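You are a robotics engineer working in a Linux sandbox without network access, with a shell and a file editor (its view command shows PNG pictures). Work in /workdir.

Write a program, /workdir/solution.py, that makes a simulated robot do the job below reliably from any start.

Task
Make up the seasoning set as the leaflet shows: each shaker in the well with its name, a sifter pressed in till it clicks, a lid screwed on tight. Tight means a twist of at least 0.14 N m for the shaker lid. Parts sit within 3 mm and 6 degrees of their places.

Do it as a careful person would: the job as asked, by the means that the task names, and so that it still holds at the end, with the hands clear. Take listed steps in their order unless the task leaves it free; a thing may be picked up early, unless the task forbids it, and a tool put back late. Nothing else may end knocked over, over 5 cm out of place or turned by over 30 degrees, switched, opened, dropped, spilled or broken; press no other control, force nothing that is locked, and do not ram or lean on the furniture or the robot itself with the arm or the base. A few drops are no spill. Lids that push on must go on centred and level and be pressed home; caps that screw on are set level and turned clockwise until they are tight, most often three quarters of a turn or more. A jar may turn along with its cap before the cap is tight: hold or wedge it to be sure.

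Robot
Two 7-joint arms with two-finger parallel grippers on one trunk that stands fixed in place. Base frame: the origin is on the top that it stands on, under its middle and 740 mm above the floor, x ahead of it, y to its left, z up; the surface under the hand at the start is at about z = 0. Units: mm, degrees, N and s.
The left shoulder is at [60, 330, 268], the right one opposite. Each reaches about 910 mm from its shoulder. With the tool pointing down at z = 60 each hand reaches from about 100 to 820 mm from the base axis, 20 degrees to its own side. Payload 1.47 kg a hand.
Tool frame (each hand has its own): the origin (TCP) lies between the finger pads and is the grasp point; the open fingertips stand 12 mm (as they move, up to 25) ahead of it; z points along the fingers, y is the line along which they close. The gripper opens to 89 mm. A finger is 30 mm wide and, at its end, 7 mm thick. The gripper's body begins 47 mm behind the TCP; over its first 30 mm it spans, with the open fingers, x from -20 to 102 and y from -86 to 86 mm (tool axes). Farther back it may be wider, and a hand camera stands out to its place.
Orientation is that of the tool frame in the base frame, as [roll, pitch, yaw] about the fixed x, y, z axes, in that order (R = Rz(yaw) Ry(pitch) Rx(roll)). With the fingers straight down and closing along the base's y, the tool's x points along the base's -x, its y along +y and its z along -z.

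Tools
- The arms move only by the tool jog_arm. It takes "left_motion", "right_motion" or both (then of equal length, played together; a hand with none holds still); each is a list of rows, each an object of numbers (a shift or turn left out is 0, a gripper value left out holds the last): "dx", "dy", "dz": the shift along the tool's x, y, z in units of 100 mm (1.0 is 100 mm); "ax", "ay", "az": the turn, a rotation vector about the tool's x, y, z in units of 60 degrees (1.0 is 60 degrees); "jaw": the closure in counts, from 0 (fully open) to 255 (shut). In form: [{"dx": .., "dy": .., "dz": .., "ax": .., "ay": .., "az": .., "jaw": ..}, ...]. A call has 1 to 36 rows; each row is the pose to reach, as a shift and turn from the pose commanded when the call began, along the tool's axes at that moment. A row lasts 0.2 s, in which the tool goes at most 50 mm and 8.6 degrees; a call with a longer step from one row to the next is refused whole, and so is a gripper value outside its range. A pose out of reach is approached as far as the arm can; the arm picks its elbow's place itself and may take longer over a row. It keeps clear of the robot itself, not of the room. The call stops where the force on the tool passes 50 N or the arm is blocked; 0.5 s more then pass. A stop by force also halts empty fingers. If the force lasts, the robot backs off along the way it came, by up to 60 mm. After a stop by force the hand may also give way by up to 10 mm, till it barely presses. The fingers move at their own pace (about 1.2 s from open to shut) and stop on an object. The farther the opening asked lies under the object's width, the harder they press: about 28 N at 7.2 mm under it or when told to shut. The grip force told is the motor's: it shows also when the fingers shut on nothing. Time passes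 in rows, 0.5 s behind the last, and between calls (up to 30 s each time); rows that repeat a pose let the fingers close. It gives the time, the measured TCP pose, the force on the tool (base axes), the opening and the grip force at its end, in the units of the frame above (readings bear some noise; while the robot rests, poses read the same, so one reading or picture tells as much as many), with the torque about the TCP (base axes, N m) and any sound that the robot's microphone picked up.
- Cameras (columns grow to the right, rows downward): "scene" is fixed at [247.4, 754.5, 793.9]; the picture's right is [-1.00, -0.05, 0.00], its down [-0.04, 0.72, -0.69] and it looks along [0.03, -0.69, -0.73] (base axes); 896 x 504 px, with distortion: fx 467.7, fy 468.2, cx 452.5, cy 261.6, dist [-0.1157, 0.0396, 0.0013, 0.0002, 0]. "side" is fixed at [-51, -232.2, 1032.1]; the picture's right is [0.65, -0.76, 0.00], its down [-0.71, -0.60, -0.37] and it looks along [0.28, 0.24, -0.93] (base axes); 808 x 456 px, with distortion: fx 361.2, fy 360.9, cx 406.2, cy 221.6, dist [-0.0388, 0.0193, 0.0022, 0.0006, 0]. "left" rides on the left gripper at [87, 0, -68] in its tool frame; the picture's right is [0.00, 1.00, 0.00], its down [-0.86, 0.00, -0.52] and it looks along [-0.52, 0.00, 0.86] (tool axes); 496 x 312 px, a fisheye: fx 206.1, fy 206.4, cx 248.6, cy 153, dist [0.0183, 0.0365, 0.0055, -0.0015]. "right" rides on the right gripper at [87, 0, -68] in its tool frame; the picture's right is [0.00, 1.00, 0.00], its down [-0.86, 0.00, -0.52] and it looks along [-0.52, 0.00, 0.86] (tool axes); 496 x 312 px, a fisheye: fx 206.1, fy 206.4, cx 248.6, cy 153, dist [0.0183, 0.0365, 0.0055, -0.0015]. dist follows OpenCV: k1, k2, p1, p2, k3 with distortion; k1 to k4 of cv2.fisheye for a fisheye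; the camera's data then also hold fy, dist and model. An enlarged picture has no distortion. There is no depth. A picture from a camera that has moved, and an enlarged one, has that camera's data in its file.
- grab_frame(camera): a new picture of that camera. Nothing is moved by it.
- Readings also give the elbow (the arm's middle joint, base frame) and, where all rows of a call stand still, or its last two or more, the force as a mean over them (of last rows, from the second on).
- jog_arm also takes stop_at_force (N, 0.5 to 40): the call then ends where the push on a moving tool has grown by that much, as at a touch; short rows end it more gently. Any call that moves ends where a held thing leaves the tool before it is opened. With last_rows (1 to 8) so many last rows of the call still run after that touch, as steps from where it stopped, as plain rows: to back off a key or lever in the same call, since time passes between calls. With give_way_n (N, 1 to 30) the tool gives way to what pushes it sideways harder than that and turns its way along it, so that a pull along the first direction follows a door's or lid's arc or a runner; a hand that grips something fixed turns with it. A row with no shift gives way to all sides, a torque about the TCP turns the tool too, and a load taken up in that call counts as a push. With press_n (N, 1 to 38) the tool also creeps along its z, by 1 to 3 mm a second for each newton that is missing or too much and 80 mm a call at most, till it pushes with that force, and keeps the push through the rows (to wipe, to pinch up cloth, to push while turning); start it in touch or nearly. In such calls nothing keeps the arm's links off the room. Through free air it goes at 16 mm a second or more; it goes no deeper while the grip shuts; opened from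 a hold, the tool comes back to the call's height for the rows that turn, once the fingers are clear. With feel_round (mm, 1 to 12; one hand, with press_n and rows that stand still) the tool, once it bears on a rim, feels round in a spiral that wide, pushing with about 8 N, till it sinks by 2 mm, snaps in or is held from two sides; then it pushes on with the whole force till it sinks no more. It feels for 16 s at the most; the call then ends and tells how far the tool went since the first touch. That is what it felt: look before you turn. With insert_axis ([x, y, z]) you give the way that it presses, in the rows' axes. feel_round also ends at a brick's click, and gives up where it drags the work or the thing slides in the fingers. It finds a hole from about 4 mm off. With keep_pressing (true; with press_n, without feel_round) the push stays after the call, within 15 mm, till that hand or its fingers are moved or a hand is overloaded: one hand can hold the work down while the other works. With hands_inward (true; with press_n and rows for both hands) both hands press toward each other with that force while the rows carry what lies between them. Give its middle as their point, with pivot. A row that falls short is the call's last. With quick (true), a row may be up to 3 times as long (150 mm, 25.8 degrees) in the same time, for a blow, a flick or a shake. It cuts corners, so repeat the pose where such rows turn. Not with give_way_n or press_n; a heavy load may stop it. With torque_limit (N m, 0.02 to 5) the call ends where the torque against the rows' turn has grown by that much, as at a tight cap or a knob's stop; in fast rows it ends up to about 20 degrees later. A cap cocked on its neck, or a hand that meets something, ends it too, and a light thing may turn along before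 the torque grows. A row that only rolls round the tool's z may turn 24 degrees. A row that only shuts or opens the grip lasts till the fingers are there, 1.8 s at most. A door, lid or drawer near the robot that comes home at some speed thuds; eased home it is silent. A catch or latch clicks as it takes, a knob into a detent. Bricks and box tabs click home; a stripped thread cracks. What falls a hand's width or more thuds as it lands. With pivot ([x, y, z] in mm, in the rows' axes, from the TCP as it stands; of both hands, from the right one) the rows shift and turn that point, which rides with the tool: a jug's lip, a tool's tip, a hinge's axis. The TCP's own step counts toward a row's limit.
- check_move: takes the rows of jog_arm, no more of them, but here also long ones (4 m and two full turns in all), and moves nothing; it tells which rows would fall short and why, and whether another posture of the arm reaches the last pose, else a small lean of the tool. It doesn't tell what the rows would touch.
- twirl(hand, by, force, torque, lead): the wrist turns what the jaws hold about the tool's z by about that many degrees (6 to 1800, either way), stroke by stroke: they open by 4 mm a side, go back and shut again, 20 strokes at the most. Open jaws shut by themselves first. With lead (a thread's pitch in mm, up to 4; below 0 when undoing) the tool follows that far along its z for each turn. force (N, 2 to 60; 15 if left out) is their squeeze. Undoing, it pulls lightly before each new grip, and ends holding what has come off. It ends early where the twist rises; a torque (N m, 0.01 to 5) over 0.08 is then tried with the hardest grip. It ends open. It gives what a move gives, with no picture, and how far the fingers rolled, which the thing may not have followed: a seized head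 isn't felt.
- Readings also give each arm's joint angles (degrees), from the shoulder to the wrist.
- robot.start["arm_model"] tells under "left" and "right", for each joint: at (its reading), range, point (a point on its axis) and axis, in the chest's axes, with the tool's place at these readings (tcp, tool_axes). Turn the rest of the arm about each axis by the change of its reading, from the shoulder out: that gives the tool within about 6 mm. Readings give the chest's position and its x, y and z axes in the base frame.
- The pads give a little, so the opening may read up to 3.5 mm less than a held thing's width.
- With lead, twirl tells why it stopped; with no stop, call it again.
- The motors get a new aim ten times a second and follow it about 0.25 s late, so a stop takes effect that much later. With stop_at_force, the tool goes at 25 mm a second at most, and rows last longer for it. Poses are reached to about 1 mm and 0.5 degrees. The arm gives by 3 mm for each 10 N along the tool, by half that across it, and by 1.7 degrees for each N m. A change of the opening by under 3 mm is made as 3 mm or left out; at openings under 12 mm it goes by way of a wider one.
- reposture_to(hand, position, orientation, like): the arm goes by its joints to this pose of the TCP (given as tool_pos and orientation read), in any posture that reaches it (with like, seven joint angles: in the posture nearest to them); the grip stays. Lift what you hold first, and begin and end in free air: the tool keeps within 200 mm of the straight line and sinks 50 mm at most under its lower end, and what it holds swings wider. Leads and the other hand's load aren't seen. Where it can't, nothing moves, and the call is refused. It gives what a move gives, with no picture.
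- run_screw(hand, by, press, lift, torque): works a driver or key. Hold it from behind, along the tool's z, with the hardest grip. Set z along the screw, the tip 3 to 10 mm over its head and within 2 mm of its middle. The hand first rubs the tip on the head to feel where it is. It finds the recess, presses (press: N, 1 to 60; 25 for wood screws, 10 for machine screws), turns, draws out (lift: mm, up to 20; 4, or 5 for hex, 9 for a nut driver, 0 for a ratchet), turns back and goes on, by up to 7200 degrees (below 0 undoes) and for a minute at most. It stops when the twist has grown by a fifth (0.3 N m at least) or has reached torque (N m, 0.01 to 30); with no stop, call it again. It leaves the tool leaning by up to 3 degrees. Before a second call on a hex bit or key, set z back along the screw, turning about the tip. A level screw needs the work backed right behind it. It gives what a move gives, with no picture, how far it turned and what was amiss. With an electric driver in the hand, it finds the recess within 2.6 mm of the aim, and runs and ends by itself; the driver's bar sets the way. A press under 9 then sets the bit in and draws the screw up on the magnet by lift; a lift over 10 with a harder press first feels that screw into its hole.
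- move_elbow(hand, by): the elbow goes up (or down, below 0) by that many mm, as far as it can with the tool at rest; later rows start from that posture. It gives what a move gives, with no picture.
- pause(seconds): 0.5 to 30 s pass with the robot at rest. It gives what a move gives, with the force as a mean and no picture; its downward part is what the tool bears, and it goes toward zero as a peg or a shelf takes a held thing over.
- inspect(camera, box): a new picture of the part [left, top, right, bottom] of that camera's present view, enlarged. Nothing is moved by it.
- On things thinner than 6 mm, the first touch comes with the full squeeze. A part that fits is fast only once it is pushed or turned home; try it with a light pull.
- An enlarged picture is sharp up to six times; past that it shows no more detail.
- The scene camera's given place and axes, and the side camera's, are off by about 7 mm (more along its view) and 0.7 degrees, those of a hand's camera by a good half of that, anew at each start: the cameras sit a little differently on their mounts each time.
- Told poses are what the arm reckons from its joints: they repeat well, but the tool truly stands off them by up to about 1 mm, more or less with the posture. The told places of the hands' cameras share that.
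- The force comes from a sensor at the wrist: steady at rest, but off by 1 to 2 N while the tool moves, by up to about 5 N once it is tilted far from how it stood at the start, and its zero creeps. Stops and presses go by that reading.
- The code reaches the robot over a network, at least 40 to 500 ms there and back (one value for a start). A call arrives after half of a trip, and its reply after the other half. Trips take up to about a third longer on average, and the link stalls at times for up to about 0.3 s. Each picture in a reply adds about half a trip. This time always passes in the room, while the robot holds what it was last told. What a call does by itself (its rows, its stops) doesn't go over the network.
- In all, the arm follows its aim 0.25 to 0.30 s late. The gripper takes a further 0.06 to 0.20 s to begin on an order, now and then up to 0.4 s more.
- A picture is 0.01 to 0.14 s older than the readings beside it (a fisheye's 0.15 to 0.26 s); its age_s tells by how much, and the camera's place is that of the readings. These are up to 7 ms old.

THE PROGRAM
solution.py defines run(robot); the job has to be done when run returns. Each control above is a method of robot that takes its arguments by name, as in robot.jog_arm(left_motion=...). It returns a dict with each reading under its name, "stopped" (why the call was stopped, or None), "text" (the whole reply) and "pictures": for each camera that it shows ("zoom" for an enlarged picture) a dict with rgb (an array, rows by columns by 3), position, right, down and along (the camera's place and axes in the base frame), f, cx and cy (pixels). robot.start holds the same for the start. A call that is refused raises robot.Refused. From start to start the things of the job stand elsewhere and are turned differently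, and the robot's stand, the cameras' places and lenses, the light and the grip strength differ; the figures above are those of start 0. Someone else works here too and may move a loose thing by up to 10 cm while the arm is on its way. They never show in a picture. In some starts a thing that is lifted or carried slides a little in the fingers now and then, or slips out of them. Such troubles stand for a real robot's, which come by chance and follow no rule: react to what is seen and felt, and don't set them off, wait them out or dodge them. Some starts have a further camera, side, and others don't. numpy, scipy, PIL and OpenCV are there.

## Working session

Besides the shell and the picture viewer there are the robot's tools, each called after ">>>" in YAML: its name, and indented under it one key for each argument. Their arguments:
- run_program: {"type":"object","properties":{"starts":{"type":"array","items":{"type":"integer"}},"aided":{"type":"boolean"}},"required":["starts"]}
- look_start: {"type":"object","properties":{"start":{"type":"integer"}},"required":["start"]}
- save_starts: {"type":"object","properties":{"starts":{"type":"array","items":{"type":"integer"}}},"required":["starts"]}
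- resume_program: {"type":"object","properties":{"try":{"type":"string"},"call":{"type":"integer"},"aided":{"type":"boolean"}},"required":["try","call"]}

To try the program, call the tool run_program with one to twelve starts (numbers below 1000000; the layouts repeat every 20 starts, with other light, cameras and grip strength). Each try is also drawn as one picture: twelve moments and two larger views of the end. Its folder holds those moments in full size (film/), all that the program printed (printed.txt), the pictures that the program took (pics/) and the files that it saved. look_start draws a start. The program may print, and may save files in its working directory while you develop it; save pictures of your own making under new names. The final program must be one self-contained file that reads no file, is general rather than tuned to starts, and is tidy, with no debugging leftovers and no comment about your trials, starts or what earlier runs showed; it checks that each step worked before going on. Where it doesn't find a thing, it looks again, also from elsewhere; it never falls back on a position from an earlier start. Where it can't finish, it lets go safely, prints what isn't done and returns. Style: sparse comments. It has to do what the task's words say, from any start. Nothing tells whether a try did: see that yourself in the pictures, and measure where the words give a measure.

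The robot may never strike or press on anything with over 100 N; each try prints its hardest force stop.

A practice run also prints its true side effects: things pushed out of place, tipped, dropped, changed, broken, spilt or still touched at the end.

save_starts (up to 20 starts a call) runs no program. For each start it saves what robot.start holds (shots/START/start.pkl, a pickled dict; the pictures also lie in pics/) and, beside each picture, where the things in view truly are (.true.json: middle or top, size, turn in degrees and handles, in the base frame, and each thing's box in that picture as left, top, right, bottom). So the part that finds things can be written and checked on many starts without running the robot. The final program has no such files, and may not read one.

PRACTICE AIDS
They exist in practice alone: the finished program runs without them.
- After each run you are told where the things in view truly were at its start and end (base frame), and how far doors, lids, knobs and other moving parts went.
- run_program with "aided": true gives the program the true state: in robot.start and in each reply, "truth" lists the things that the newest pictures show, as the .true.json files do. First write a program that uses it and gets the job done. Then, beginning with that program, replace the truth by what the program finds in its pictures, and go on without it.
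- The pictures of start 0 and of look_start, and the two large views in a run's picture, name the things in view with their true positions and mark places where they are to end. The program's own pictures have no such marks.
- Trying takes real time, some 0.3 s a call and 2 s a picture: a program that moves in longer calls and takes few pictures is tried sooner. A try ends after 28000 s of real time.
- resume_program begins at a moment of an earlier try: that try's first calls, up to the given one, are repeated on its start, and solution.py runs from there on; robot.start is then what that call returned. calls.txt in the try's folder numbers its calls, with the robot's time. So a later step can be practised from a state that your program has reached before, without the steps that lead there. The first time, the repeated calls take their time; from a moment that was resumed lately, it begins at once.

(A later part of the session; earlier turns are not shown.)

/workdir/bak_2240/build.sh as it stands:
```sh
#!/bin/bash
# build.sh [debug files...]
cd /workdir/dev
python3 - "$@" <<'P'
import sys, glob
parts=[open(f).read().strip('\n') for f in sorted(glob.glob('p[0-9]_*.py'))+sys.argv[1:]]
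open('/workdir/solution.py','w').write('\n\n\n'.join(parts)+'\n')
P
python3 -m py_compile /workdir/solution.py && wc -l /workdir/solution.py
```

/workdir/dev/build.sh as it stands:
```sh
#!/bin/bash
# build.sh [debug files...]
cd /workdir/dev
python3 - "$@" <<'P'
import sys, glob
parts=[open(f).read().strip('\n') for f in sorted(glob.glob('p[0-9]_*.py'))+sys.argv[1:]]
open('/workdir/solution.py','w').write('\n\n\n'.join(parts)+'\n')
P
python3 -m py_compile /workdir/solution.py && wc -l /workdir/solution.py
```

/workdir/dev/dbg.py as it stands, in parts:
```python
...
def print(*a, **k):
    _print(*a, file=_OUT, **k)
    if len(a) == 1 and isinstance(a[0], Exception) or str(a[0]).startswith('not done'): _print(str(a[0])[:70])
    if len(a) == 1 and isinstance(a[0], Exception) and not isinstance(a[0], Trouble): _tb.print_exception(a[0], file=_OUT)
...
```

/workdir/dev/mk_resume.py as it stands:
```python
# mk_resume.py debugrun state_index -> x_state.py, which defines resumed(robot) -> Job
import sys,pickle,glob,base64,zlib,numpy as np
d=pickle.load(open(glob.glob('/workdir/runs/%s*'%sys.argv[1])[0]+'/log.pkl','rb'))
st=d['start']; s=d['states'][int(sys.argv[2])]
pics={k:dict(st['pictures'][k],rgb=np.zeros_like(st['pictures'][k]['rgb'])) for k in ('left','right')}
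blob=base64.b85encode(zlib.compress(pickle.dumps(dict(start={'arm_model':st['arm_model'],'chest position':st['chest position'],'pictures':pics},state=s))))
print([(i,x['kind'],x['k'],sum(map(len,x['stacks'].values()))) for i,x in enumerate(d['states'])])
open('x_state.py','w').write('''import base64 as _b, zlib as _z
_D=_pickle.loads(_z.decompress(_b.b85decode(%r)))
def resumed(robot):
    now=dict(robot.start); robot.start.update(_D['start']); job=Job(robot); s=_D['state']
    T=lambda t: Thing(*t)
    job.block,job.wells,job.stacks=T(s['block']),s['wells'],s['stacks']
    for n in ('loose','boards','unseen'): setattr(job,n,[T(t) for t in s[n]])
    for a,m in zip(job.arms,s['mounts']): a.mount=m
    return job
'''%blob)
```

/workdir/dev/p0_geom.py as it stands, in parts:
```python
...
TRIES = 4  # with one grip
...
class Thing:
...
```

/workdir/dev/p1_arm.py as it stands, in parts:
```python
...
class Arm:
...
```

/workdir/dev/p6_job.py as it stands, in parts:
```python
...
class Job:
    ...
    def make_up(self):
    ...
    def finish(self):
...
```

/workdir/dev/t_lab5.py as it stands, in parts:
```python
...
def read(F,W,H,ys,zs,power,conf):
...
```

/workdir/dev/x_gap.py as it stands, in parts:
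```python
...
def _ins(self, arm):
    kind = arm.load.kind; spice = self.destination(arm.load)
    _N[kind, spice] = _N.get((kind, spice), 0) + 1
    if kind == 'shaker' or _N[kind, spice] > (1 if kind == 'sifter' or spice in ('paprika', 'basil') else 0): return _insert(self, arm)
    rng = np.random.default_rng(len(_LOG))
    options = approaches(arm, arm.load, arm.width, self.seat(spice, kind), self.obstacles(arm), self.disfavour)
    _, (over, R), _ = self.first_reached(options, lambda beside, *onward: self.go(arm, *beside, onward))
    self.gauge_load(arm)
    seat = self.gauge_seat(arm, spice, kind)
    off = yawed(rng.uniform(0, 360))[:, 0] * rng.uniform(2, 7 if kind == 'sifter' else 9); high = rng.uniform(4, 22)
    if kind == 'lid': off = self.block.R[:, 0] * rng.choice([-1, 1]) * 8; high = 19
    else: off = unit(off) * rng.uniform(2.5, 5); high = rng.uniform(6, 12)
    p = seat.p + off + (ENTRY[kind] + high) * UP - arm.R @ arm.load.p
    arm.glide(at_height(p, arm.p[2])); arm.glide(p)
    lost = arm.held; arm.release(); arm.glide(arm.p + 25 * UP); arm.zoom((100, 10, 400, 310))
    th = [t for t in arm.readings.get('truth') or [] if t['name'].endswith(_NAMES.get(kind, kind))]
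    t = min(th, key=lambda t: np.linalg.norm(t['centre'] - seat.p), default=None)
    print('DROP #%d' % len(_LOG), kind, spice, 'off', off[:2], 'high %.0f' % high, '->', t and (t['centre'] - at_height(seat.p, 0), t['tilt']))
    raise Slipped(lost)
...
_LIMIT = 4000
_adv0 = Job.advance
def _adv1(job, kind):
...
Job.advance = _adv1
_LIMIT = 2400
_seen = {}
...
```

```bash
cd /workdir/dev && python3 mk_resume.py 037_start411 -1 | cut -c1-1500; sed -n '880,905p' ../runs/037_start411/calls.txt | cut -c1-200; grep -n "#8[6-9][0-9]\|#9[0-2][0-9]" ../runs/037_start411/dbg.txt | cut -c1-200; tail -5 ../runs/037_start411/dbg.txt | cut -c1-200
```

```text
[(0, 'shaker', 112, 0), (1, 'shaker', 133, 0), (2, 'shaker', 147, 1), (3, 'shaker', 163, 1), (4, 'shaker', 177, 2), (5, 'shaker', 192, 2), (6, 'shaker', 211, 3), (7, 'shaker', 230, 3), (8, 'shaker', 237, 3), (9, 'shaker', 254, 3), (10, 'sifter', 273, 4), (11, 'sifter', 291, 4), (12, 'sifter', 304, 4), (13, 'sifter', 319, 4), (14, 'sifter', 329, 4), (15, 'sifter', 344, 4), (16, 'sifter', 363, 5), (17, 'sifter', 380, 5), (18, 'sifter', 393, 5), (19, 'sifter', 417, 6), (20, 'sifter', 438, 6), (21, 'sifter', 451, 6), (22, 'sifter', 473, 7), (23, 'sifter', 500, 7), (24, 'sifter', 511, 7), (25, 'lid', 534, 8), (26, 'lid', 552, 8), (27, 'lid', 565, 8), (28, 'lid', 580, 8), (29, 'lid', 591, 9), (30, 'lid', 616, 9), (31, 'lid', 625, 9), (32, 'lid', 635, 9), (33, 'lid', 650, 9), (34, 'lid', 657, 9), (35, 'lid', 671, 9), (36, 'lid', 683, 9), (37, 'lid', 689, 9), (38, 'lid', 703, 9), (39, 'lid', 726, 9), (40, 'lid', 736, 9), (41, 'lid', 757, 9), (42, 'lid', 765, 9), (43, 'lid', 781, 9), (44, 'lid', 801, 10), (45, 'lid', 818, 10), (46, 'lid', 827, 10), (47, 'lid', 845, 10), (48, 'lid', 856, 10), (49, 'lid', 862, 10), (50, 'lid', 870, 10),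 (51, 'lid', 887, 10), (52, 'lid', 897, 10), (53, 'lid', 897, 10), (54, 'lid', 897, 10), (55, 'lid', 897, 10), (56, 'lid', 897, 10), (57, 'lid', 897, 10), (58, 'lid', 897, 10), (59, 'lid', 897, 10), (60, 'lid', 897, 10), (61, 'lid', 897, 10), (62, 'lid', 897, 10), (63, 'lid', 897, 10), (64, 'lid', 897, 10), (65, 'lid', 897, 10), (66, 'lid', 897, 10), (67,
880 1619.9 s pause
881 1621.4 s jog_arm
882 1621.8 s inspect
883 1625.4 s jog_arm
884 1626.5 s jog_arm
885 1628.0 s jog_arm
886 1630.2 s jog_arm
887 1632.0 s jog_arm
888 1634.7 s reposture_to
889 1635.9 s reposture_to
890 1638.0 s reposture_to
891 1640.8 s reposture_to
892 1643.5 s reposture_to
893 1644.8 s pause
894 1647.5 s jog_arm
895 1650.2 s jog_arm
896 1651.6 s jog_arm
897 1653.6 s jog_arm
150:#870 t1597 cpu4.6 seek: lid swept False
152:#877 t1612 cpu1.2 examine: right lid [221.3  56.5  10.2] tilt 180.0 yaw -169.0 s0.00 m0.76 | truth shaker lid d=[-1.7 -1.5  0.2] tilt 180 yaw -16.0
153:#886 t1630 cpu0.0 take: right p [216.   57.7  29.2] head 176 slant 20 w 41.1 seen m0.76 load [ 1.2 -0.  20.2] lean [ -0. 160.]
154:#897 t1654 cpu1.5 put_down: lid [169.9 149.9  21. ] tilt 90.0 yaw 90.0 s0.00 m0.00 slant 65
the right arm finds no way to [ 309. -248.  179.]
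the right arm finds no way to [ 440. -300.  300.]
not done: the basil lid
not done: the pepper lid
calls 897 pictures 155 real 1066 cpu 340
```

```bash
cd /workdir/dev && python3 mk_resume.py 037_start411 51 >/dev/null && cat >> x_state.py <<'P'
def _main(robot):
    job = resumed(robot); s = _D['state']
    for a, l in zip(job.arms, s['loads']):
        if l: a.load, a.gripped, a.faults = Thing(*l), a.width, TRIES
    job.active = job.right; job.setbacks = s['setbacks']; job.failures = s['failures']
    job.survey = lambda: None
    job.make_up(); job.finish()
_main.__code__ = _main.__code__.replace(co_name='_main')
_retrace = Arm.retrace
def _rt(self, obstacles):
    _retrace(self, obstacles); print('RETRACED', self.p, self.joints)
Arm.retrace = _rt
P
./build.sh dbg.py x_state.py
```

```text
1885 /workdir/solution.py
```

>>> resume_program:
  try: "037_start411"
  call: 887
  aided: true

```text
start 411: the program ran to its end; ended at 2003 s after 153 calls; force stops 0; side effects: none; picture: runs/039_start411/film.png
truly, at the start (base frame, mm): seasoning block middle [299.0, 97.0, 15.0], turned -91.0 degrees; garlic shaker middle [355.0, 450.0, 46.0], turned -151.0 degrees; paprika shaker middle [247.0, 532.0, 21.0], turned -154.0 degrees; basil shaker middle [398.0, 314.0, 46.0], turned 62.0 degrees; pepper shaker middle [294.0, 305.0, 46.0], turned 41.0 degrees; sifter middle [253.0, -143.0, 16.0], turned 90.0 degrees; sifter middle [248.0, -254.0, 16.0], turned 86.0 degrees; sifter middle [325.0, -143.0, 16.0], turned 90.0 degrees; sifter middle [325.0, -215.0, 16.0], turned 90.0 degrees; shaker lid middle [183.0, -321.0, 10.0], turned -171.0 degrees; shaker lid middle [274.0, -336.0, 16.0], turned 117.0 degrees; shaker lid middle [383.0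, -139.0, 20.0], turned -33.0 degrees; shaker lid middle [398.0, -334.0, 17.0], turned -154.0 degrees; seasoning set leaflet middle [567.0, 153.0, 133.0], turned -89.0 degrees; lid board middle [325.0, -215.0, 5.0], turned -90.0 degrees; shaker board middle [320.0, 380.0, 5.0], turned -90.0 degrees
truly, at the end (base frame, mm): seasoning block middle [299.0, 97.0, 15.0], turned -91.0 degrees; garlic shaker middle [313.0, 209.0, 46.0], turned -1.0 degrees; paprika shaker middle [312.0, 134.0, 46.0], turned -179.0 degrees; basil shaker middle [310.0, 60.0, 46.0], turned 89.0 degrees; pepper shaker middle [308.0, -16.0, 46.0], turned -2.0 degrees; sifter middle [312.0, 134.0, 81.0], turned -162.0 degrees; sifter middle [308.0, -16.0, 81.0], turned 18.0 degrees; sifter middle [313.0, 209.0, 81.0], turned -105.0 degrees; sifter middle [310.0, 60.0, 81.0], turned -70.0 degrees; shaker lid middle [310.0, 60.0, 80.0], turned 74.0 degrees; shaker lid middle [312.0, 134.0, 80.0], turned 134.0 degrees; shaker lid middle [313.0, 209.0, 80.0], turned -132.0 degrees; shaker lid middle [308.0, -16.0, 80.0], turned -66.0 degrees; lid board middle [325.0, -215.0, 5.0], turned -90.0 degrees; shaker board middle [320.0, 380.0, 5.0], turned -90.0 degrees; basil plant middle [625.0, -511.0, 125.0], turned -90.0 degrees
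the right arm finds no way to [ 309. -248.  179.]
```

```bash
cd /workdir/runs; cut -c1-200 039_start411/dbg.txt | head -30
```

```text
#10 t1655 cpu3.1 put_down: lid [169.8 150.2  21. ] tilt 90.0 yaw 90.0 s0.00 m0.00 slant 65
RETRACED [151.  149.8  74.2] [ 49.8  61.8  67.2 113.6 -98.8 118.7 152.5]
the right arm finds no way to [ 309. -248.  179.]
#28 t1696 cpu2.3 examine: right lid [ 182.1 -322.1   10.6] tilt 0.0 yaw -97.0 s0.00 m0.90 | truth shaker lid d=[-0.9 -1.1  0.6] tilt 0 yaw -171.0
#38 t1718 cpu0.0 take: right p [ 183.8 -321.5   33. ] head 8 slant 30 w 42.2 seen m0.83 load [ 9.3  0.  20.5] lean [  0. -30.]
#46 t1733 cpu0.8 put_down: lid [ 350.6 -255.    20. ] tilt 0.0 yaw -75.0 s0.00 m0.00 slant 30
#53 t1745 cpu1.3 examine: right lid [ 350.4 -255.6   20.5] tilt 0.0 yaw -75.7 s0.00 m0.94 | truth shaker lid d=[-1.6 -0.6  0.5] tilt 0 yaw -149.0
#61 t1763 cpu0.0 take: right p [ 350.8 -256.3   39.7] head 134 slant 0 w 40.5 seen m0.80 load [ 0.3  0.  19.1] lean [0. 0.]
#67 t1772 cpu0.5 gauge_load: load [ 0.9 -0.8 19.5] lean [0.1 0.2] | truth shaker lid d=[-0.9 -1.3  0.6] tilt 0 yaw -106.0
#68 t1772 cpu0.1 gauge_seat: basil [309.8  58.4  80. ] head 178
   felt down to [309.8  58.2  86.2] short of goal [-0.1 -0.4  9.2] F [-0.8, -1.3, 0.8]  | truth shaker lid d=[-0.2 -0.8  0.2] tilt 0 yaw -106.0
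   #75 insert/screw_lid twirl [309.2  59.7 100.6] w 60.9 the twist at the wrist rose to the torque asked for ['fingers rolled: 545.0', 'strokes: 5']
#75 t1825 cpu0.0 done: basil lid
#91 t1850 cpu1.7 examine: left lid [169.9 150.2  21. ] tilt 89.8 yaw 90.0 s1.13 m0.81 | truth shaker lid d=[ 0.9 -0.8  0. ] tilt 90 yaw 90.0
#98 t1866 cpu0.0 take: left p [169.6 145.3  37.5] head 1 slant 20 w 42.2 seen m0.83 load [ 3.1  0.  17.1] lean [ 0. 80.]
#110 t1892 cpu2.4 put_down: lid [365.4 345.   20.2] tilt 0.0 yaw 60.0 s0.00 m0.00 slant 55
#118 t1903 cpu1.8 examine: left lid [366.5 350.8  19.7] tilt 0.0 yaw 58.2 s0.00 m0.94 | truth shaker lid d=[ 1.5 -0.2 -0.3] tilt 0 yaw -96.0
#126 t1922 cpu0.0 take: left p [366.5 351.2  38.6] head 148 slant 0 w 42.2 seen m0.81 load [ 0.  -0.  18.7] lean [0. 0.]
#133 t1932 cpu0.5 gauge_load: load [ 2.1  0.1 18.6] lean [-0.2 -0. ] | truth shaker lid d=[ 1.4 -0.5 -0.4] tilt 0 yaw 114.0
#134 t1932 cpu0.1 gauge_seat: pepper [310.4 -16.9  80. ] head -1
   felt down to [310.3 -16.6  85.9] short of goal [-0.   0.2  8.9] F [-0.4, 0.1, 0.7]  | truth shaker lid d=[ 0.3  0.4 -0.1] tilt 0 yaw 114.0
   #146 insert/screw_lid twirl [308.8 -15.9  99.3] w 61.9 the twist at the wrist rose to the torque asked for ['fingers rolled: 527.0', 'strokes: 5']
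#146 t1991 cpu0.0 done: pepper lid
calls 153 pictures 16 real 927 cpu 39
```

```bash
cd /workdir/dev && python3 - <<'P'
s=open('x_gap.py').read()
s=s.replace("(1 if kind == 'sifter' or spice in ('paprika', 'basil') else 0)","(1 if kind == 'sifter' else 0)")
a=s.index("_adv0 = Job.advance"); b=s.index("_LIMIT = 2400")
s=s[:a]+s[b:]
open('x_sif.py','w').write(s)
P
./build.sh dbg.py x_sif.py
```

```text
1895 /workdir/solution.py
```

>>> run_program:
  starts: [421,422,429,430,436,423]
  aided: true

```text
start 421: the program ran to its end; ended at 1299 s after 745 calls; force stops 0; side effects: none; picture: runs/040_start421/film.png
truly, at the start (base frame, mm): seasoning block middle [261.0, 155.0, 15.0], turned -97.0 degrees; garlic shaker middle [341.0, 502.0, 46.0], turned -113.0 degrees; paprika shaker middle [276.0, 481.0, 46.0], turned 95.0 degrees; basil shaker middle [397.0, 396.0, 21.0], turned -76.0 degrees; pepper shaker middle [277.0, 359.0, 46.0], turned 16.0 degrees; sifter middle [203.0, -93.0, 16.0], turned 90.0 degrees; sifter middle [42.0, -217.0, 6.0], turned -22.0 degrees; sifter middle [299.0, -104.0, 16.0], turned 85.0 degrees; sifter middle [275.0, -165.0, 16.0], turned 90.0 degrees; shaker lid middle [207.0, -261.0, 20.0], turned -29.0 degrees; shaker lid middle [304.0, -264.0, 20.0], turned -179.0 degrees; shaker lid middle [377.0, -55.0, 16.0], turned 34.0 degrees; shaker lid middle [372.0, -192.0, 20.0], turned 44.0 degrees; seasoning set leaflet middle [527.0, 160.0, 133.0], turned -90.0 degrees; lid board middle [275.0, -165.0, 5.0], turned -90.0 degrees; shaker board middle [256.0, 433.0, 5.0], turned -87.0 degrees
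truly, at the end (base frame, mm): seasoning block middle [261.0, 155.0, 15.0], turned -97.0 degrees; garlic shaker middle [287.0, 265.0, 46.0], turned -96.0 degrees; paprika shaker middle [278.0, 190.0, 46.0], turned -6.0 degrees; basil shaker middle [268.0, 116.0, 46.0], turned 85.0 degrees; pepper shaker middle [259.0, 42.0, 46.0], turned -6.0 degrees; sifter middle [278.0, 190.0, 81.0], turned -121.0 degrees; sifter middle [259.0, 42.0, 81.0], turned 123.0 degrees; sifter middle [287.0, 265.0, 81.0], turned -21.0 degrees; sifter middle [268.0, 116.0, 81.0], turned 40.0 degrees; shaker lid middle [259.0, 42.0, 80.0], turned 153.0 degrees; shaker lid middle [268.0, 116.0, 80.0], turned 101.0 degrees; shaker lid middle [287.0, 265.0, 80.0], turned -20.0 degrees; shaker lid middle [278.0, 190.0, 80.0], turned 106.0 degrees; basil plant middle [575.0, -461.0, 125.0], turned -90.0 degrees; shaker board middle [256.0, 433.0, 5.0], turned -87.0 degrees; lid board middle [275.0, -165.0, 5.0], turned -90.0 degrees
the basil has slipped out of the fingers
the sifter has slipped out of the fingers
the sifter did not go in

start 422: the program ran to its end; ended at 1425 s after 716 calls; force stops 0; side effects: none; picture: runs/040_start422/film.png
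truly, at the start (base frame, mm): seasoning block middle [309.0, 91.0, 15.0], turned -92.0 degrees; garlic shaker middle [374.0, 415.0, 46.0], turned -160.0 degrees; paprika shaker middle [312.0, 413.0, 46.0], turned 12.0 degrees; basil shaker middle [394.0, 328.0, 46.0], turned 31.0 degrees; pepper shaker middle [296.0, 346.0, 46.0], turned -156.0 degrees; sifter middle [180.0, -50.0, 6.0], turned -84.0 degrees; sifter middle [253.0, -215.0, 16.0], turned 90.0 degrees; sifter middle [389.0, -200.0, 16.0], turned -33.0 degrees; sifter middle [317.0, -252.0, 16.0], turned 105.0 degrees; shaker lid middle [238.0, -273.0, 20.0], turned 154.0 degrees; shaker lid middle [321.0, -318.0, 20.0], turned -105.0 degrees; shaker lid middle [398.0, -108.0, 20.0], turned -128.0 degrees; shaker lid middle [406.0, -299.0, 20.0], turned 167.0 degrees; seasoning set leaflet middle [581.0, 173.0, 133.0], turned -79.0 degrees; lid board middle [325.0, -215.0, 5.0], turned -90.0 degrees; shaker board middle [303.0, 376.0, 5.0], turned -82.0 degrees
truly, at the end (base frame, mm): seasoning block middle [310.0, 91.0, 15.0], turned -92.0 degrees; garlic shaker middle [326.0, 203.0, 46.0], turned 176.0 degrees; paprika shaker middle [323.0, 128.0, 46.0], turned 88.0 degrees; basil shaker middle [320.0, 53.0, 46.0], turned -94.0 degrees; pepper shaker middle [317.0, -21.0, 46.0], turned -2.0 degrees; sifter middle [326.0, 203.0, 81.0], turned 72.0 degrees; sifter middle [317.0, -21.0, 81.0], turned 88.0 degrees; sifter middle [323.0, 128.0, 81.0], turned -139.0 degrees; sifter middle [320.0, 53.0, 81.0], turned -154.0 degrees; shaker lid middle [317.0, -21.0, 80.0], turned -88.0 degrees; shaker lid middle [320.0, 53.0, 80.0], turned -103.0 degrees; shaker lid middle [326.0, 203.0, 80.0],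 turned -148.0 degrees; shaker lid middle [323.0, 128.0, 80.0], turned 32.0 degrees; lid board middle [325.0, -215.0, 5.0], turned -90.0 degrees; shaker board middle [303.0, 376.0, 5.0], turned -82.0 degrees; basil plant middle [625.0, -511.0, 125.0], turned -90.0 degrees
the garlic hangs by its neck
the garlic has slipped out of the fingers
the sifter has slipped out of the fingers
the sifter did not go in

start 429: the program ran to its end; ended at 1272 s after 787 calls; force stops 0; side effects: none; picture: runs/040_start429/film.png
truly, at the start (base frame, mm): seasoning block middle [264.0, 136.0, 15.0], turned -91.0 degrees; garlic shaker middle [344.0, 507.0, 46.0], turned -115.0 degrees; paprika shaker middle [208.0, 462.0, 46.0], turned 156.0 degrees; basil shaker middle [339.0, 370.0, 46.0], turned -124.0 degrees; pepper shaker middle [248.0, 360.0, 46.0], turned 162.0 degrees; sifter middle [203.0, -93.0, 16.0], turned 90.0 degrees; sifter middle [214.0, -202.0, 16.0], turned -141.0 degrees; sifter middle [336.0, -227.0, 16.0], turned -82.0 degrees; sifter middle [359.0, -152.0, 16.0], turned 94.0 degrees; shaker lid middle [161.0, -273.0, 15.0], turned -130.0 degrees; shaker lid middle [248.0, -273.0, 20.0], turned 69.0 degrees; shaker lid middle [342.0, -70.0, 20.0], turned -46.0 degrees; shaker lid middle [346.0, -285.0, 17.0], turned 91.0 degrees; seasoning set leaflet middle [510.0, 203.0, 133.0], turned -85.0 degrees; lid board middle [275.0, -165.0, 5.0], turned -90.0 degrees
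truly, at the end (base frame, mm): seasoning block middle [264.0, 136.0, 15.0], turned -91.0 degrees; garlic shaker middle [278.0, 248.0, 46.0], turned -92.0 degrees; paprika shaker middle [277.0, 173.0, 46.0], turned -91.0 degrees; basil shaker middle [275.0, 98.0, 46.0], turned 178.0 degrees; pepper shaker middle [274.0, 23.0, 46.0], turned 89.0 degrees; sifter middle [278.0, 248.0, 81.0], turned -122.0 degrees; sifter middle [277.0, 173.0, 81.0], turned -1.0 degrees; sifter middle [274.0, 23.0, 81.0], turned 178.0 degrees; sifter middle [275.0, 98.0, 81.0], turned -47.0 degrees; shaker lid middle [274.0, 23.0, 80.0], turned -54.0 degrees; shaker lid middle [275.0, 98.0, 80.0], turned -95.0 degrees; shaker lid middle [278.0, 248.0, 80.0], turned 112.0 degrees; shaker lid middle [277.0, 173.0, 80.0], turned 158.0 degrees; basil plant middle [575.0, -461.0, 125.0], turned -90.0 degrees; shaker board middle [267.0, 437.0, 5.0], turned -89.0 degrees; lid board middle [275.0, -165.0, 5.0], turned -90.0 degrees
the sifter has slipped out of the fingers

start 430: the program ran to its end; ended at 1161 s after 724 calls; force stops 0; side effects: none; picture: runs/040_start430/film.png
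truly, at the start (base frame, mm): seasoning block middle [299.0, 193.0, 15.0], turned -85.0 degrees; garlic shaker middle [337.0, 568.0, 46.0], turned -1.0 degrees; paprika shaker middle [274.0, 473.0, 46.0], turned 14.0 degrees; basil shaker middle [391.0, 391.0, 46.0], turned -75.0 degrees; pepper shaker middle [348.0, 502.0, 46.0], turned -68.0 degrees; sifter middle [253.0, -43.0, 16.0], turned 90.0 degrees; sifter middle [253.0, -218.0, 16.0], turned -115.0 degrees; sifter middle [311.0, -50.0, 16.0], turned 155.0 degrees; sifter middle [328.0, -166.0, 16.0], turned 37.0 degrees; shaker lid middle [181.0, -221.0, 10.0], turned -76.0 degrees; shaker lid middle [400.0, -112.0, 20.0], turned 156.0 degrees; shaker lid middle [390.0, -7.0, 20.0], turned 176.0 degrees; shaker lid middle [386.0, -230.0, 19.0], turned -91.0 degrees; seasoning set leaflet middle [571.0, 238.0, 133.0], turned -83.0 degrees; lid board middle [325.0, -115.0, 5.0], turned -90.0 degrees; basil plant middle [625.0, -411.0, 125.0], turned -90.0 degrees
truly, at the end (base frame, mm): seasoning block middle [299.0, 193.0, 15.0], turned -85.0 degrees; garlic shaker middle [300.0, 306.0, 46.0], turned 95.0 degrees; paprika shaker middle [307.0, 231.0, 46.0], turned 5.0 degrees; basil shaker middle [314.0, 156.0, 46.0], turned 96.0 degrees; pepper shaker middle [322.0, 82.0, 46.0], turned -84.0 degrees; sifter middle [300.0, 306.0, 81.0], turned -10.0 degrees; sifter middle [322.0, 82.0, 81.0], turned -133.0 degrees; sifter middle [307.0, 231.0, 81.0], turned -132.0 degrees; sifter middle [314.0, 156.0, 81.0], turned 111.0 degrees; shaker lid middle [314.0, 156.0, 80.0], turned 44.0 degrees; shaker lid middle [300.0, 306.0, 80.0], turned -74.0 degrees; shaker lid middle [307.0, 231.0, 80.0], turned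 0.0 degrees; shaker lid middle [322.0, 82.0, 80.0], turned 12.0 degrees; shaker board middle [320.0, 480.0, 5.0], turned -90.0 degrees; basil plant middle [625.0, -411.0, 125.0], turned -90.0 degrees; lid board middle [325.0, -115.0, 5.0], turned -90.0 degrees
the paprika did not go in
the sifter has slipped out of the fingers
the sifter did not go in

start 436: the program ran to its end; ended at 1452 s after 869 calls; force stops 0; side effects: none; picture: runs/040_start436/film.png
truly, at the start (base frame, mm): seasoning block middle [314.0, 195.0, 15.0], turned -88.0 degrees; garlic shaker middle [410.0, 399.0, 46.0], turned -35.0 degrees; paprika shaker middle [254.0, 547.0, 46.0], turned -57.0 degrees; basil shaker middle [339.0, 449.0, 46.0], turned -114.0 degrees; pepper shaker middle [274.0, 434.0, 46.0], turned -94.0 degrees; sifter middle [253.0, -43.0, 16.0], turned 90.0 degrees; sifter middle [253.0, -115.0, 16.0], turned 90.0 degrees; sifter middle [391.0, -172.0, 16.0], turned -173.0 degrees; sifter middle [325.0, -115.0, 16.0], turned 90.0 degrees; shaker lid middle [205.0, -194.0, 17.0], turned -177.0 degrees; shaker lid middle [281.0, -171.0, 20.0], turned 14.0 degrees; shaker lid middle [390.0, -16.0, 20.0], turned 24.0 degrees; shaker lid middle [322.0, -31.0, 20.0], turned 87.0 degrees; lid board middle [325.0, -115.0, 5.0], turned -90.0 degrees; seasoning set leaflet middle [574.0, 272.0, 133.0], turned -90.0 degrees; shaker board middle [320.0, 480.0, 5.0], turned -90.0 degrees
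truly, at the end (base frame, mm): seasoning block middle [314.0, 195.0, 15.0], turned -88.0 degrees; garlic shaker middle [322.0, 307.0, 46.0], turned -178.0 degrees; paprika shaker middle [325.0, 233.0, 46.0], turned 91.0 degrees; basil shaker middle [327.0, 158.0, 46.0], turned -87.0 degrees; pepper shaker middle [330.0, 82.0, 46.0], turned -88.0 degrees; sifter middle [330.0, 82.0, 81.0], turned -107.0 degrees; sifter middle [327.0, 158.0, 81.0], turned -12.0 degrees; sifter middle [322.0, 307.0, 81.0], turned 62.0 degrees; sifter middle [325.0, 233.0, 81.0], turned 32.0 degrees; shaker lid middle [330.0, 82.0, 80.0], turned -60.0 degrees; shaker lid middle [327.0, 158.0, 80.0], turned -158.0 degrees; shaker lid middle [322.0, 307.0, 80.0], turned -157.0 degrees; shaker lid middle [325.0, 233.0, 80.0], turned 86.0 degrees; shaker board middle [320.0, 480.0, 5.0], turned -90.0 degrees; basil plant middle [625.0, -411.0, 125.0], turned -90.0 degrees; lid board middle [325.0, -115.0, 5.0], turned -90.0 degrees
the fingers did not get round the sifter
the sifter is not where it was thought to be
the sifter has slipped out of the fingers
the sifter did not go in

start 423: the program ran to its end; ended at 2088 s after 1317 calls; force stops 0; side effects: none; picture: runs/040_start423/film.png
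truly, at the start (base frame, mm): seasoning block middle [300.0, 103.0, 15.0], turned -84.0 degrees; garlic shaker middle [366.0, 472.0, 46.0], turned -106.0 degrees; paprika shaker middle [274.0, 426.0, 46.0], turned -98.0 degrees; basil shaker middle [347.0, 311.0, 46.0], turned 79.0 degrees; pepper shaker middle [255.0, 356.0, 46.0], turned 1.0 degrees; sifter middle [255.0, -143.0, 16.0], turned 90.0 degrees; sifter middle [254.0, -215.0, 16.0], turned 90.0 degrees; sifter middle [345.0, -126.0, 16.0], turned 1.0 degrees; sifter middle [366.0, -231.0, 16.0], turned -3.0 degrees; shaker lid middle [193.0, -274.0, 10.0], turned -157.0 degrees; shaker lid middle [326.0, -287.0, 20.0], turned 90.0 degrees; shaker lid middle [401.0, -169.0, 20.0], turned -166.0 degrees; shaker lid middle [408.0, -309.0, 20.0], turned 178.0 degrees; seasoning set leaflet middle [568.0, 84.0, 133.0], turned -87.0 degrees; lid board middle [326.0, -215.0, 5.0], turned -90.0 degrees; basil plant middle [625.0, -511.0, 125.0], turned -90.0 degrees
truly, at the end (base frame, mm): seasoning block middle [300.0, 103.0, 15.0], turned -84.0 degrees; garlic shaker middle [301.0, 216.0, 46.0], turned 6.0 degrees; paprika shaker middle [308.0, 141.0, 46.0], turned -175.0 degrees; basil shaker middle [316.0, 67.0, 46.0], turned 95.0 degrees; pepper shaker middle [323.0, -8.0, 46.0], turned -174.0 degrees; sifter middle [308.0, 141.0, 81.0], turned -133.0 degrees; sifter middle [364.0, 33.0, 16.0], turned -54.0 degrees; sifter middle [301.0, 216.0, 81.0], turned 171.0 degrees; sifter middle [316.0, 67.0, 81.0], turned -87.0 degrees; shaker lid middle [193.0, -274.0, 10.0], turned -157.0 degrees; shaker lid middle [308.0, 141.0, 80.0], turned 90.0 degrees; shaker lid middle [301.0, 216.0, 80.0],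 turned 96.0 degrees; shaker lid middle [316.0, 67.0, 80.0], turned 55.0 degrees; lid board middle [326.0, -215.0, 5.0], turned -90.0 degrees; shaker board middle [320.0, 380.0, 5.0], turned -90.0 degrees; basil plant middle [625.0, -511.0, 125.0], turned -90.0 degrees
the fingers did not get round the sifter
the sifter is not where it was thought to be
the sifter has slipped out of the fingers
the lid is not where it was thought to be
not done: the pepper sifter
not done: the pepper lid
```

```bash
cd /workdir/runs; grep -n "DROP" 040_start423/dbg.txt | cut -c1-200; n=$(grep -n "DROP" 040_start423/dbg.txt | tail -1 | cut -d: -f1); sed -n "$n,\$p" 040_start423/dbg.txt | cut -c1-170 | head -70
```

```text
52:DROP #326 sifter garlic off [-2.4 -2.6] high 10 -> (array([-10.5,  -6.3,  88. ]), 0)
65:DROP #403 sifter paprika off [-2.5 -2.8] high 7 -> (array([-1.5, -4.1, 85. ]), 24)
81:DROP #501 sifter basil off [-0.9  2.9] high 8 -> (array([-0.5,  0.7, 82. ]), 0)
DROP #501 sifter basil off [-0.9  2.9] high 8 -> (array([-0.5,  0.7, 82. ]), 0)
the sifter has slipped out of the fingers
#508 t736 cpu0.4 examine: right sifter [317.4  65.5  82. ] tilt 0.0 yaw -87.1 s0.00 m0.91 | truth sifter d=[ 1.4 -0.5 -0. ] tilt 0 yaw -87.0
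   #520 fetch/press_sifter jog_arm [317.7  67.5 110.2] w 0.0  ['heard: snap']
#520 t752 cpu0.0 done: basil sifter
#531 t767 cpu1.9 examine: right sifter [ 255.8 -215.7   15.9] tilt 0.0 yaw 29.7 s0.00 m0.90 | truth sifter d=[ 1.8 -0.7 -0.1] tilt 0 yaw 90.0
#540 t783 cpu0.0 take: right p [ 255.9 -215.8   40.7] head 15 slant 0 w 32.3 seen m0.89 load [ 0.  -0.  24.5] lean [0. 0.]
#545 t790 cpu0.4 gauge_load: load [-1.6 -1.3 24.6] lean [0.1 0.4] | truth sifter d=[ 1.5 -1.6  1.1] tilt 0 yaw -99.0
#546 t790 cpu0.1 gauge_seat: pepper [323.9  -8.7  80.5] head -174
   !! _ins/glide/call/rest pause the sifter has slipped out of the fingers
   !! _ins/glide jog_arm the sifter has slipped out of the fingers
the sifter has slipped out of the fingers
the sifter is not where it was thought to be
#561 t812 cpu4.9 seek: sifter swept False
  lid [ 345.  -188.5   38.2] tilt 98.8 yaw -120.0 s0.49 m0.60 | truth shaker lid d=[-56.  -19.5  18.2] tilt 0 yaw -166.0
the lid is not where it was thought to be
#622 t882 cpu40.3 seek: sifter swept True
  lid [ 60.2 706.5  24.3] tilt 128.1 yaw 179.3 s0.56 m0.54 | truth shaker lid d=[-340.8  875.5    4.3] tilt 0 yaw -166.0
  lid [288.6 243.7  50.9] tilt 86.3 yaw 87.5 s0.49 m0.38 | truth shaker lid d=[-112.4  412.7   30.9] tilt 0 yaw -166.0
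  seat [324.4  -9.4  82.5] tilt 0.0 yaw -84.3 s0.00 m0.00 | truth sifter d=[  8.4 -76.4   1.5] tilt 0 yaw -87.0
the lid is not where it was thought to be
the lid is not where it was thought to be
the sifter is not where it was thought to be
#699 t1000 cpu49.6 seek: sifter swept True
  lid [575.2 707.5  20.3] tilt 124.8 yaw -15.2 s0.57 m0.54 | truth shaker lid d=[174.2 876.5   0.3] tilt 0 yaw -166.0
  lid [ 121.7 -444.3   28.4] tilt 56.2 yaw -178.6 s0.51 m0.61 | truth shaker lid d=[ -71.3 -170.3   18.4] tilt 0 yaw -157.0
  lid [276.8  -8.8  49.8] tilt 87.6 yaw -96.0 s0.45 m0.38 | truth shaker lid d=[-124.2  160.2   29.8] tilt 0 yaw -166.0
  lid [ 57.9 700.2  23.3] tilt 125.6 yaw 150.0 s0.38 m0.55 | truth shaker lid d=[-343.1  869.2    3.3] tilt 0 yaw -166.0
  seat [324.4  -9.4  82.5] tilt 0.0 yaw -84.3 s0.00 m0.00 | truth sifter d=[  8.4 -76.4   1.5] tilt 0 yaw -87.0
the lid is not where it was thought to be
the lid is not where it was thought to be
the lid is not where it was thought to be
the lid is not where it was thought to be
the sifter is not where it was thought to be
#805 t1161 cpu29.4 seek: sifter swept True
  lid [264.9 261.1  19.8] tilt 91.9 yaw 163.2 s0.80 m0.70 | truth shaker lid d=[-136.1  430.1   -0.2] tilt 0 yaw -166.0
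  lid [261.7 150.4  47.4] tilt 72.4 yaw 171.0 s0.49 m0.51 | truth shaker lid d=[-139.3  319.4   27.4] tilt 0 yaw -166.0
  lid [ 58.2 702.1  23.8] tilt 128.7 yaw -165.9 s0.16 m0.53 | truth shaker lid d=[-342.8  871.1    3.8] tilt 0 yaw -166.0
  seat [324.4  -9.4  82.5] tilt 0.0 yaw -84.3 s0.00 m0.00 | truth sifter d=[  8.4 -76.4   1.5] tilt 0 yaw -87.0
the lid is not where it was thought to be
the lid is not where it was thought to be
the sifter is not where it was thought to be
the lid is not where it was thought to be
#901 t1311 cpu37.7 seek: sifter swept True
  lid [588.8 639.8  20.8] tilt 131.5 yaw -19.6 s0.70 m0.67 | truth shaker lid d=[187.8 808.8   0.8] tilt 0 yaw -166.0
  lid [274.1  -9.8  51.6] tilt 93.9 yaw 71.6 s0.26 m0.38 | truth shaker lid d=[-126.9  159.2   31.6] tilt 0 yaw -166.0
  seat [324.4  -9.4  82.5] tilt 0.0 yaw -84.3 s0.00 m0.00 | truth sifter d=[  8.4 -76.4   1.5] tilt 0 yaw -87.0
the lid is not where it was thought to be
the sifter is not where it was thought to be
the lid is not where it was thought to be
#978 t1428 cpu36.3 seek: sifter swept True
  lid [582.1 670.3  22.3] tilt 128.2 yaw -21.9 s0.61 m0.59 | truth shaker lid d=[181.1 839.3   2.3] tilt 0 yaw -166.0
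  lid [588.8 634.5  21.7] tilt 128.4 yaw 5.1 s0.49 m0.66 | truth shaker lid d=[187.8 803.5   1.7] tilt 0 yaw -166.0
  lid [497.3 697.4  18.7] tilt 83.3 yaw -19.0 s0.48 m0.46 | truth shaker lid d=[ 96.3 866.4  -1.3] tilt 0 yaw -166.0
  seat [324.4  -9.4  82.5] tilt 0.0 yaw -84.3 s0.00 m0.00 | truth sifter d=[  8.4 -76.4   1.5] tilt 0 yaw -87.0
the lid is not where it was thought to be
the lid is not where it was thought to be
the lid is not where it was thought to be
the sifter is not where it was thought to be
#1061 t1554 cpu39.8 seek: sifter swept True
  lid [562.5 644.6  23.5] tilt 128.6 yaw -16.2 s0.94 m0.90 | truth shaker lid d=[161.5 813.6   3.5] tilt 0 yaw -166.0
  lid [263.7 260.2  23.1] tilt 89.1 yaw -167.4 s0.61 m0.70 | truth shaker lid d=[-137.3  429.2    3.1] tilt 0 yaw -166.0
  lid [ 580.4 -302.4   17.9] tilt 128.1 yaw 6.6 s0.57 m0.59 | truth shaker lid d=[172.4   6.6  -2.1] tilt 0 yaw 178.0
  lid [ 32.9 706.1  24.3] tilt 125.3 yaw -163.5 s0.53 m0.50 | truth shaker lid d=[-368.1  875.1    4.3] tilt 0 yaw -166.0
  seat [324.4  -9.4  82.5] tilt 0.0 yaw -84.3 s0.00 m0.00 | truth sifter d=[  8.4 -76.4   1.5] tilt 0 yaw -87.0
the lid is not where it was thought to be
the lid is not where it was thought to be
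the lid is not where it was thought to be
the lid is not where it was thought to be
the sifter is not where it was thought to be
```

View /workdir/runs/040_start423/film.png

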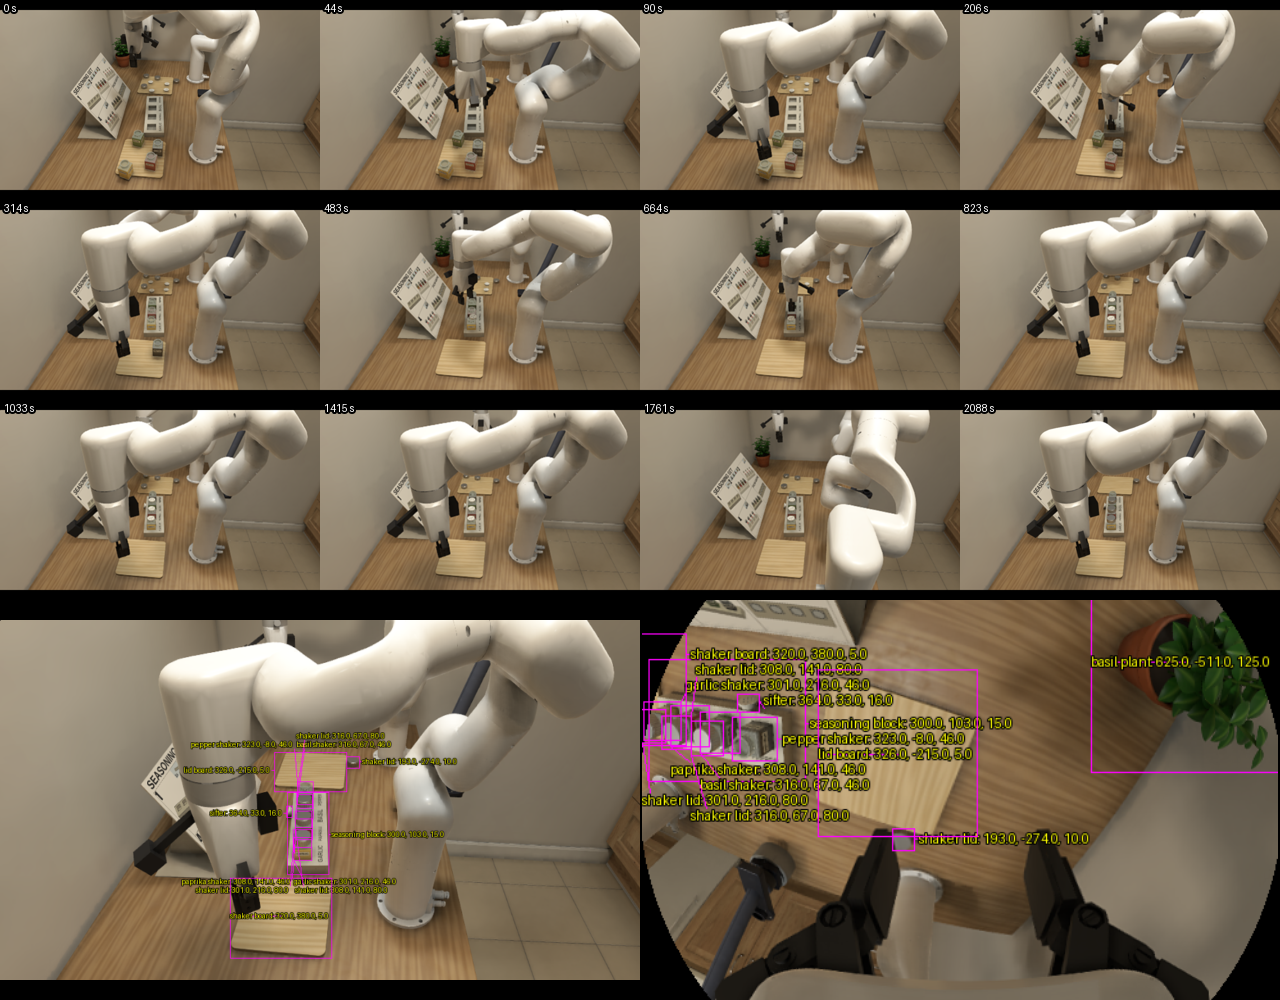

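```bash
cd /workdir/dev; ls -la *.pkl ../*.pkl ../runs/025*/dropped.pkl 2>/dev/null | awk '{print $5,$9}'; cat drops.py; echo ----; cat t_drop.py; echo ----; cat x_drop.py; echo; cat offjob.py; cat lib.py
```

```text
22093 ../runs/025_start240/dropped.pkl
23911 ../runs/025_start242/dropped.pkl
15783 ../runs/025_start245/dropped.pkl
19844 ../runs/025_start247/dropped.pkl
20935 ../runs/025_start249/dropped.pkl
23911 ../runs/025_start253/dropped.pkl
19625 ../runs/025_start257/dropped.pkl
9893 cal.pkl
127026875 caps.pkl
2520512 faces.pkl
56142928 gaps.pkl
40244110 labels.pkl
152166598 necks.pkl
1492424 self.pkl
13430 shakers.pkl
from lg import *
def drops(runs=('018_start2','018_start8','018_start9','018_start16')):
    out=[]
    for run in runs:
        L=getlog(run); P=[e for e in L if e['picture'] is not None]
        for i,e in enumerate(P):
            if 'target' in e: out.append(dict(run=run,t=e['target'],far=[x['view']() for x in P[i-3:i-1]],near=[x['view']() for x in P[i-1:i+1]],k=e['k']))
    return out
if __name__=='__main__':
    D=drops(); ims=[]
    for d in D:
        print(d['run'],d['t'])
        ims+=[label(draw(v,[]),'%d t%d'%(len(ims)//2,d['t']['tilt'])) for v in d['near']]
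    mont(ims,6,330)
----
# where can a dropped part not be taken? t_drop.py layout n
import sys; A=sys.argv[1:]; sys.argv=sys.argv[:1]
exec(open('dry.py').read().split("if __name__")[0])
for n in map(int,A[1:]):
  f=Fake(n); j=Dry(f,None); j.survey(); rng=np.random.default_rng(n); keep=list(j.loose); res=collections.Counter()
  for trial in range(int(A[0])):
    k=rng.integers(3); kind=KINDS[k]; order=rng.permutation(4); m=rng.integers(4); spice=SPICES[order[m]]
    j.stacks={SPICES[s]:list(KINDS[:k+(i<m)]) for i,s in enumerate(order)}; j.loose=[t for t in keep if KINDS.index(t.kind)>k]
    tilt=rng.choice({'shaker':[0,90,90,90],'sifter':[0,180],'lid':[0,90,180]}[kind]); R=yawed(rng.uniform(0,360))@rv([0,tilt,0])
    for _ in range(500):
        t=Thing(kind,at_height(j.seat(spice,kind).p+rng.normal(0,60,3),0),R,name=spice if kind=='shaker' else kind); o=t.outline(step=7)
        fl=floor_under(o[:,:2],j.boards+[j.block]); t.p[2]=fl.max()-o[:,2].min()+0.2
        if np.ptp(fl)==0 and gap(t.outline(step=7),j.obstacles(j.left))>0.1 and min(b.distance(t.outline(step=7)).min() for b in j.boards)>0: break
    else: continue
    j.loose.append(t); c,g=next(j.grasps(t,j.onward(t)),(np.inf,None)); res[kind,'none' if c==np.inf else 'graze' if c>150 else 'ok']+=1
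    if c>150: print(n,kind,t.p,'tilt',tilt,'axis %.0f'%bearing(R[:,2]),'local',(t.p-j.block.p)@j.block.R,'cost %.0f'%c,[len(j.stacks[s]) for s in SPICES],flush=True)
  print(n,dict(res))
----
_loads = loads
def _main(robot):
    global loads
    job = Job(robot); job.survey()
    for _ in range(20):
        if not job.waiting('shaker'): break
        try: job.advance('shaker')
        except Trouble as t:
            print(t.args[0]); job.setbacks += 1
            if isinstance(t, Slipped): job.lost = t.args[1].p
    rng = np.random.default_rng(int(abs(job.block.p[0] * 100)))
    job.destination = lambda thing: 'basil'
    known = [t.p for t in job.loose]
    for n in range(8):
        kind = ('sifter', 'lid')[n % 2]
        try:
            want = (115, 115, 110, 90, 20, 25, 115, 110)[n]
            swing = min(50, want)
            if want < 30: swing = 0
            loads = lambda k: [(c, l) for c, l in _loads(k) if abs(slant(l.R) - swing) < 1 and (not swing or l.R[0, 2] * ry(np.radians(50))[0, 2] < 0)]
            before = list(job.loose)
            job.fetch(kind)
            arm = next(a for a in job.arms if a.load is not None)
            for _ in range(40):
                side = rng.choice([-30, -60, -90, 70]) if want > 30 else rng.choice([-30, -35, 30])
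                p = at_height(job.block.place([rng.uniform(-190, 190), side, 0]), rng.uniform(105, 120))
                R = max((facing(h, s * min(want - swing, 65)) for s in (1, -1) for h in [rng.uniform(-180, 180)]), key=lambda R: -(R @ arm.load.R)[2, 2])
                tcp = p - R @ arm.load.p
                if gap(arm.shape() @ R.T + tcp, job.obstacles(arm) + [TABLE]) < 8 or arm.chain.strain(tcp, R) > 6: continue
                try: job.go(arm, tcp, R); break
                except Slipped: raise
                except Trouble as t: print(t)
            at = arm.held; arm.release(); arm.rest(); arm.rest()
            print('DROP', kind, at.p, at.tilt)
            area = Thing('area', at_height(at.p, 20), size=(230, 230, 2))
            n0 = len(_LOG); job.look_round(job.nearest_arm(area.p), area, 330, 20)
            th = [t for e in _LOG[n0:] if e['picture'] is not None for t in e['truth'] if t['name'].endswith(kind)]
            th = [t for t in th if min(np.linalg.norm(t['centre'] - q) for q in known) > 12]
            if not th: print('NOT SEEN'); continue
            t = min(th, key=lambda t: np.linalg.norm(t['centre'] - at.p)); print('LANDED', t)
            known.append(np.array(t['centre']))
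            thing = Thing('lid', t['centre'], size=(42, 42, 42))
            job.look_round(job.nearest_arm(thing.p), thing, 215, 14)
            _LOG[-1]['target'] = t
            job.fixtures.append(thing)
        except Trouble as t:
            print(t.args[0]); job.setbacks += 1
            for a in job.arms:
                if a.load is not None: a.release()

from lg import *
exec(compile(open('/workdir/dev/p6_job.py').read(),'p6_job.py','exec'))
class FakeRobot:
    class Refused(Exception): pass
    def __init__(s,run): s.start=pickle.load(open(glob.glob('/workdir/runs/%s*'%run)[0]+'/log.pkl','rb'))['start']
def job_of(run,block,leaflet,boards=(),shakers=4):
    j=Job(FakeRobot(run)); j.block=Thing('block',(*block[:2],15),yawed(block[2])); j.wells={s:k for k,s in enumerate(SPICES)}
    l=Thing('leaflet',(*leaflet[:2],132.3),yawed(leaflet[2])@rv([-27,0,0])); b=yawed(l.yaw)
    j.unseen=[l,Thing('wall', l.p + b @ (0, 200, 0), b, (2000, 200, 2000))]
    j.boards=[Thing(k,(x,y,5),yawed(a)) for k,x,y,a in boards]
    for s in SPICES[:shakers]: j.stacks[s]=['shaker']
    return j
import sys, glob, time; sys.path.insert(0,'/workdir/dev')
from show import *
for f in sorted(glob.glob('/workdir/dev/p[0-5]_*.py')): exec(compile(open(f).read(), f, 'exec'))
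np.set_printoptions(precision=2, suppress=True, linewidth=170)
class FakeArm:
    def __init__(s, side): s.side=side; s.mount=np.zeros(6); s.wood=np.zeros(3)
def views_of(d):
    arms={s:FakeArm(s) for s in ('left','right')}
    out=[]
    for e in d['log']:
        v=View(e['picture'],arms[e['side']],e['width']); v.tag=e['tag']; v.side=e['side']; out.append(v)
    return arms,out
def truth_of(d,name): 
    seen=[t for t in d['truth'] if t['name']==name]
    if not seen:
        for e in d['log']:
            seen=[t for t in (e['truth'] or []) if t['name']==name]
            if seen: break
    return seen
def rectify(view, thing, origin, u, v, ur, vr, res):
    U,V=np.meshgrid(np.arange(ur[0],ur[1],res)+res/2,np.arange(vr[0],vr[1],res)+res/2)
    P=thing.place(np.array(origin,float)+U[...,None]*np.array(u,float)+V[...,None]*np.array(v,float))
    return sample(view.colours,view.project(P),0.7)
CAL=pickle.load(open('/workdir/dev/cal.pkl','rb'))
def calibrated(i):
    d=load(i); arms,V=views_of(d)
    for s in arms: arms[s].mount=CAL[i,s][0].copy()
    return d,arms,V
def draw(view, things, borders=None, col=(0,255,255), img=None):
    img=(np.clip(view.picture['rgb']*(150/np.percentile(view.picture['rgb'],95)),0,255).astype(np.uint8) if img is None else img).copy()
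    for t in things:
        b=BORDERS[t.kind] if borders is None else borders
        P=t.place(b['at']); ok=(unit(view.position-P)*(b['face']@t.R.T)).sum(1)>0.15
        for u,ex in zip(view.project(P[ok]),b['exact'][ok]):
            if np.abs(u).max()<2000: cv2.circle(img,tuple((u*16).round().astype(int).tolist()),28,col if ex else (255,0,255),-1,cv2.LINE_AA,4)
    return img
```

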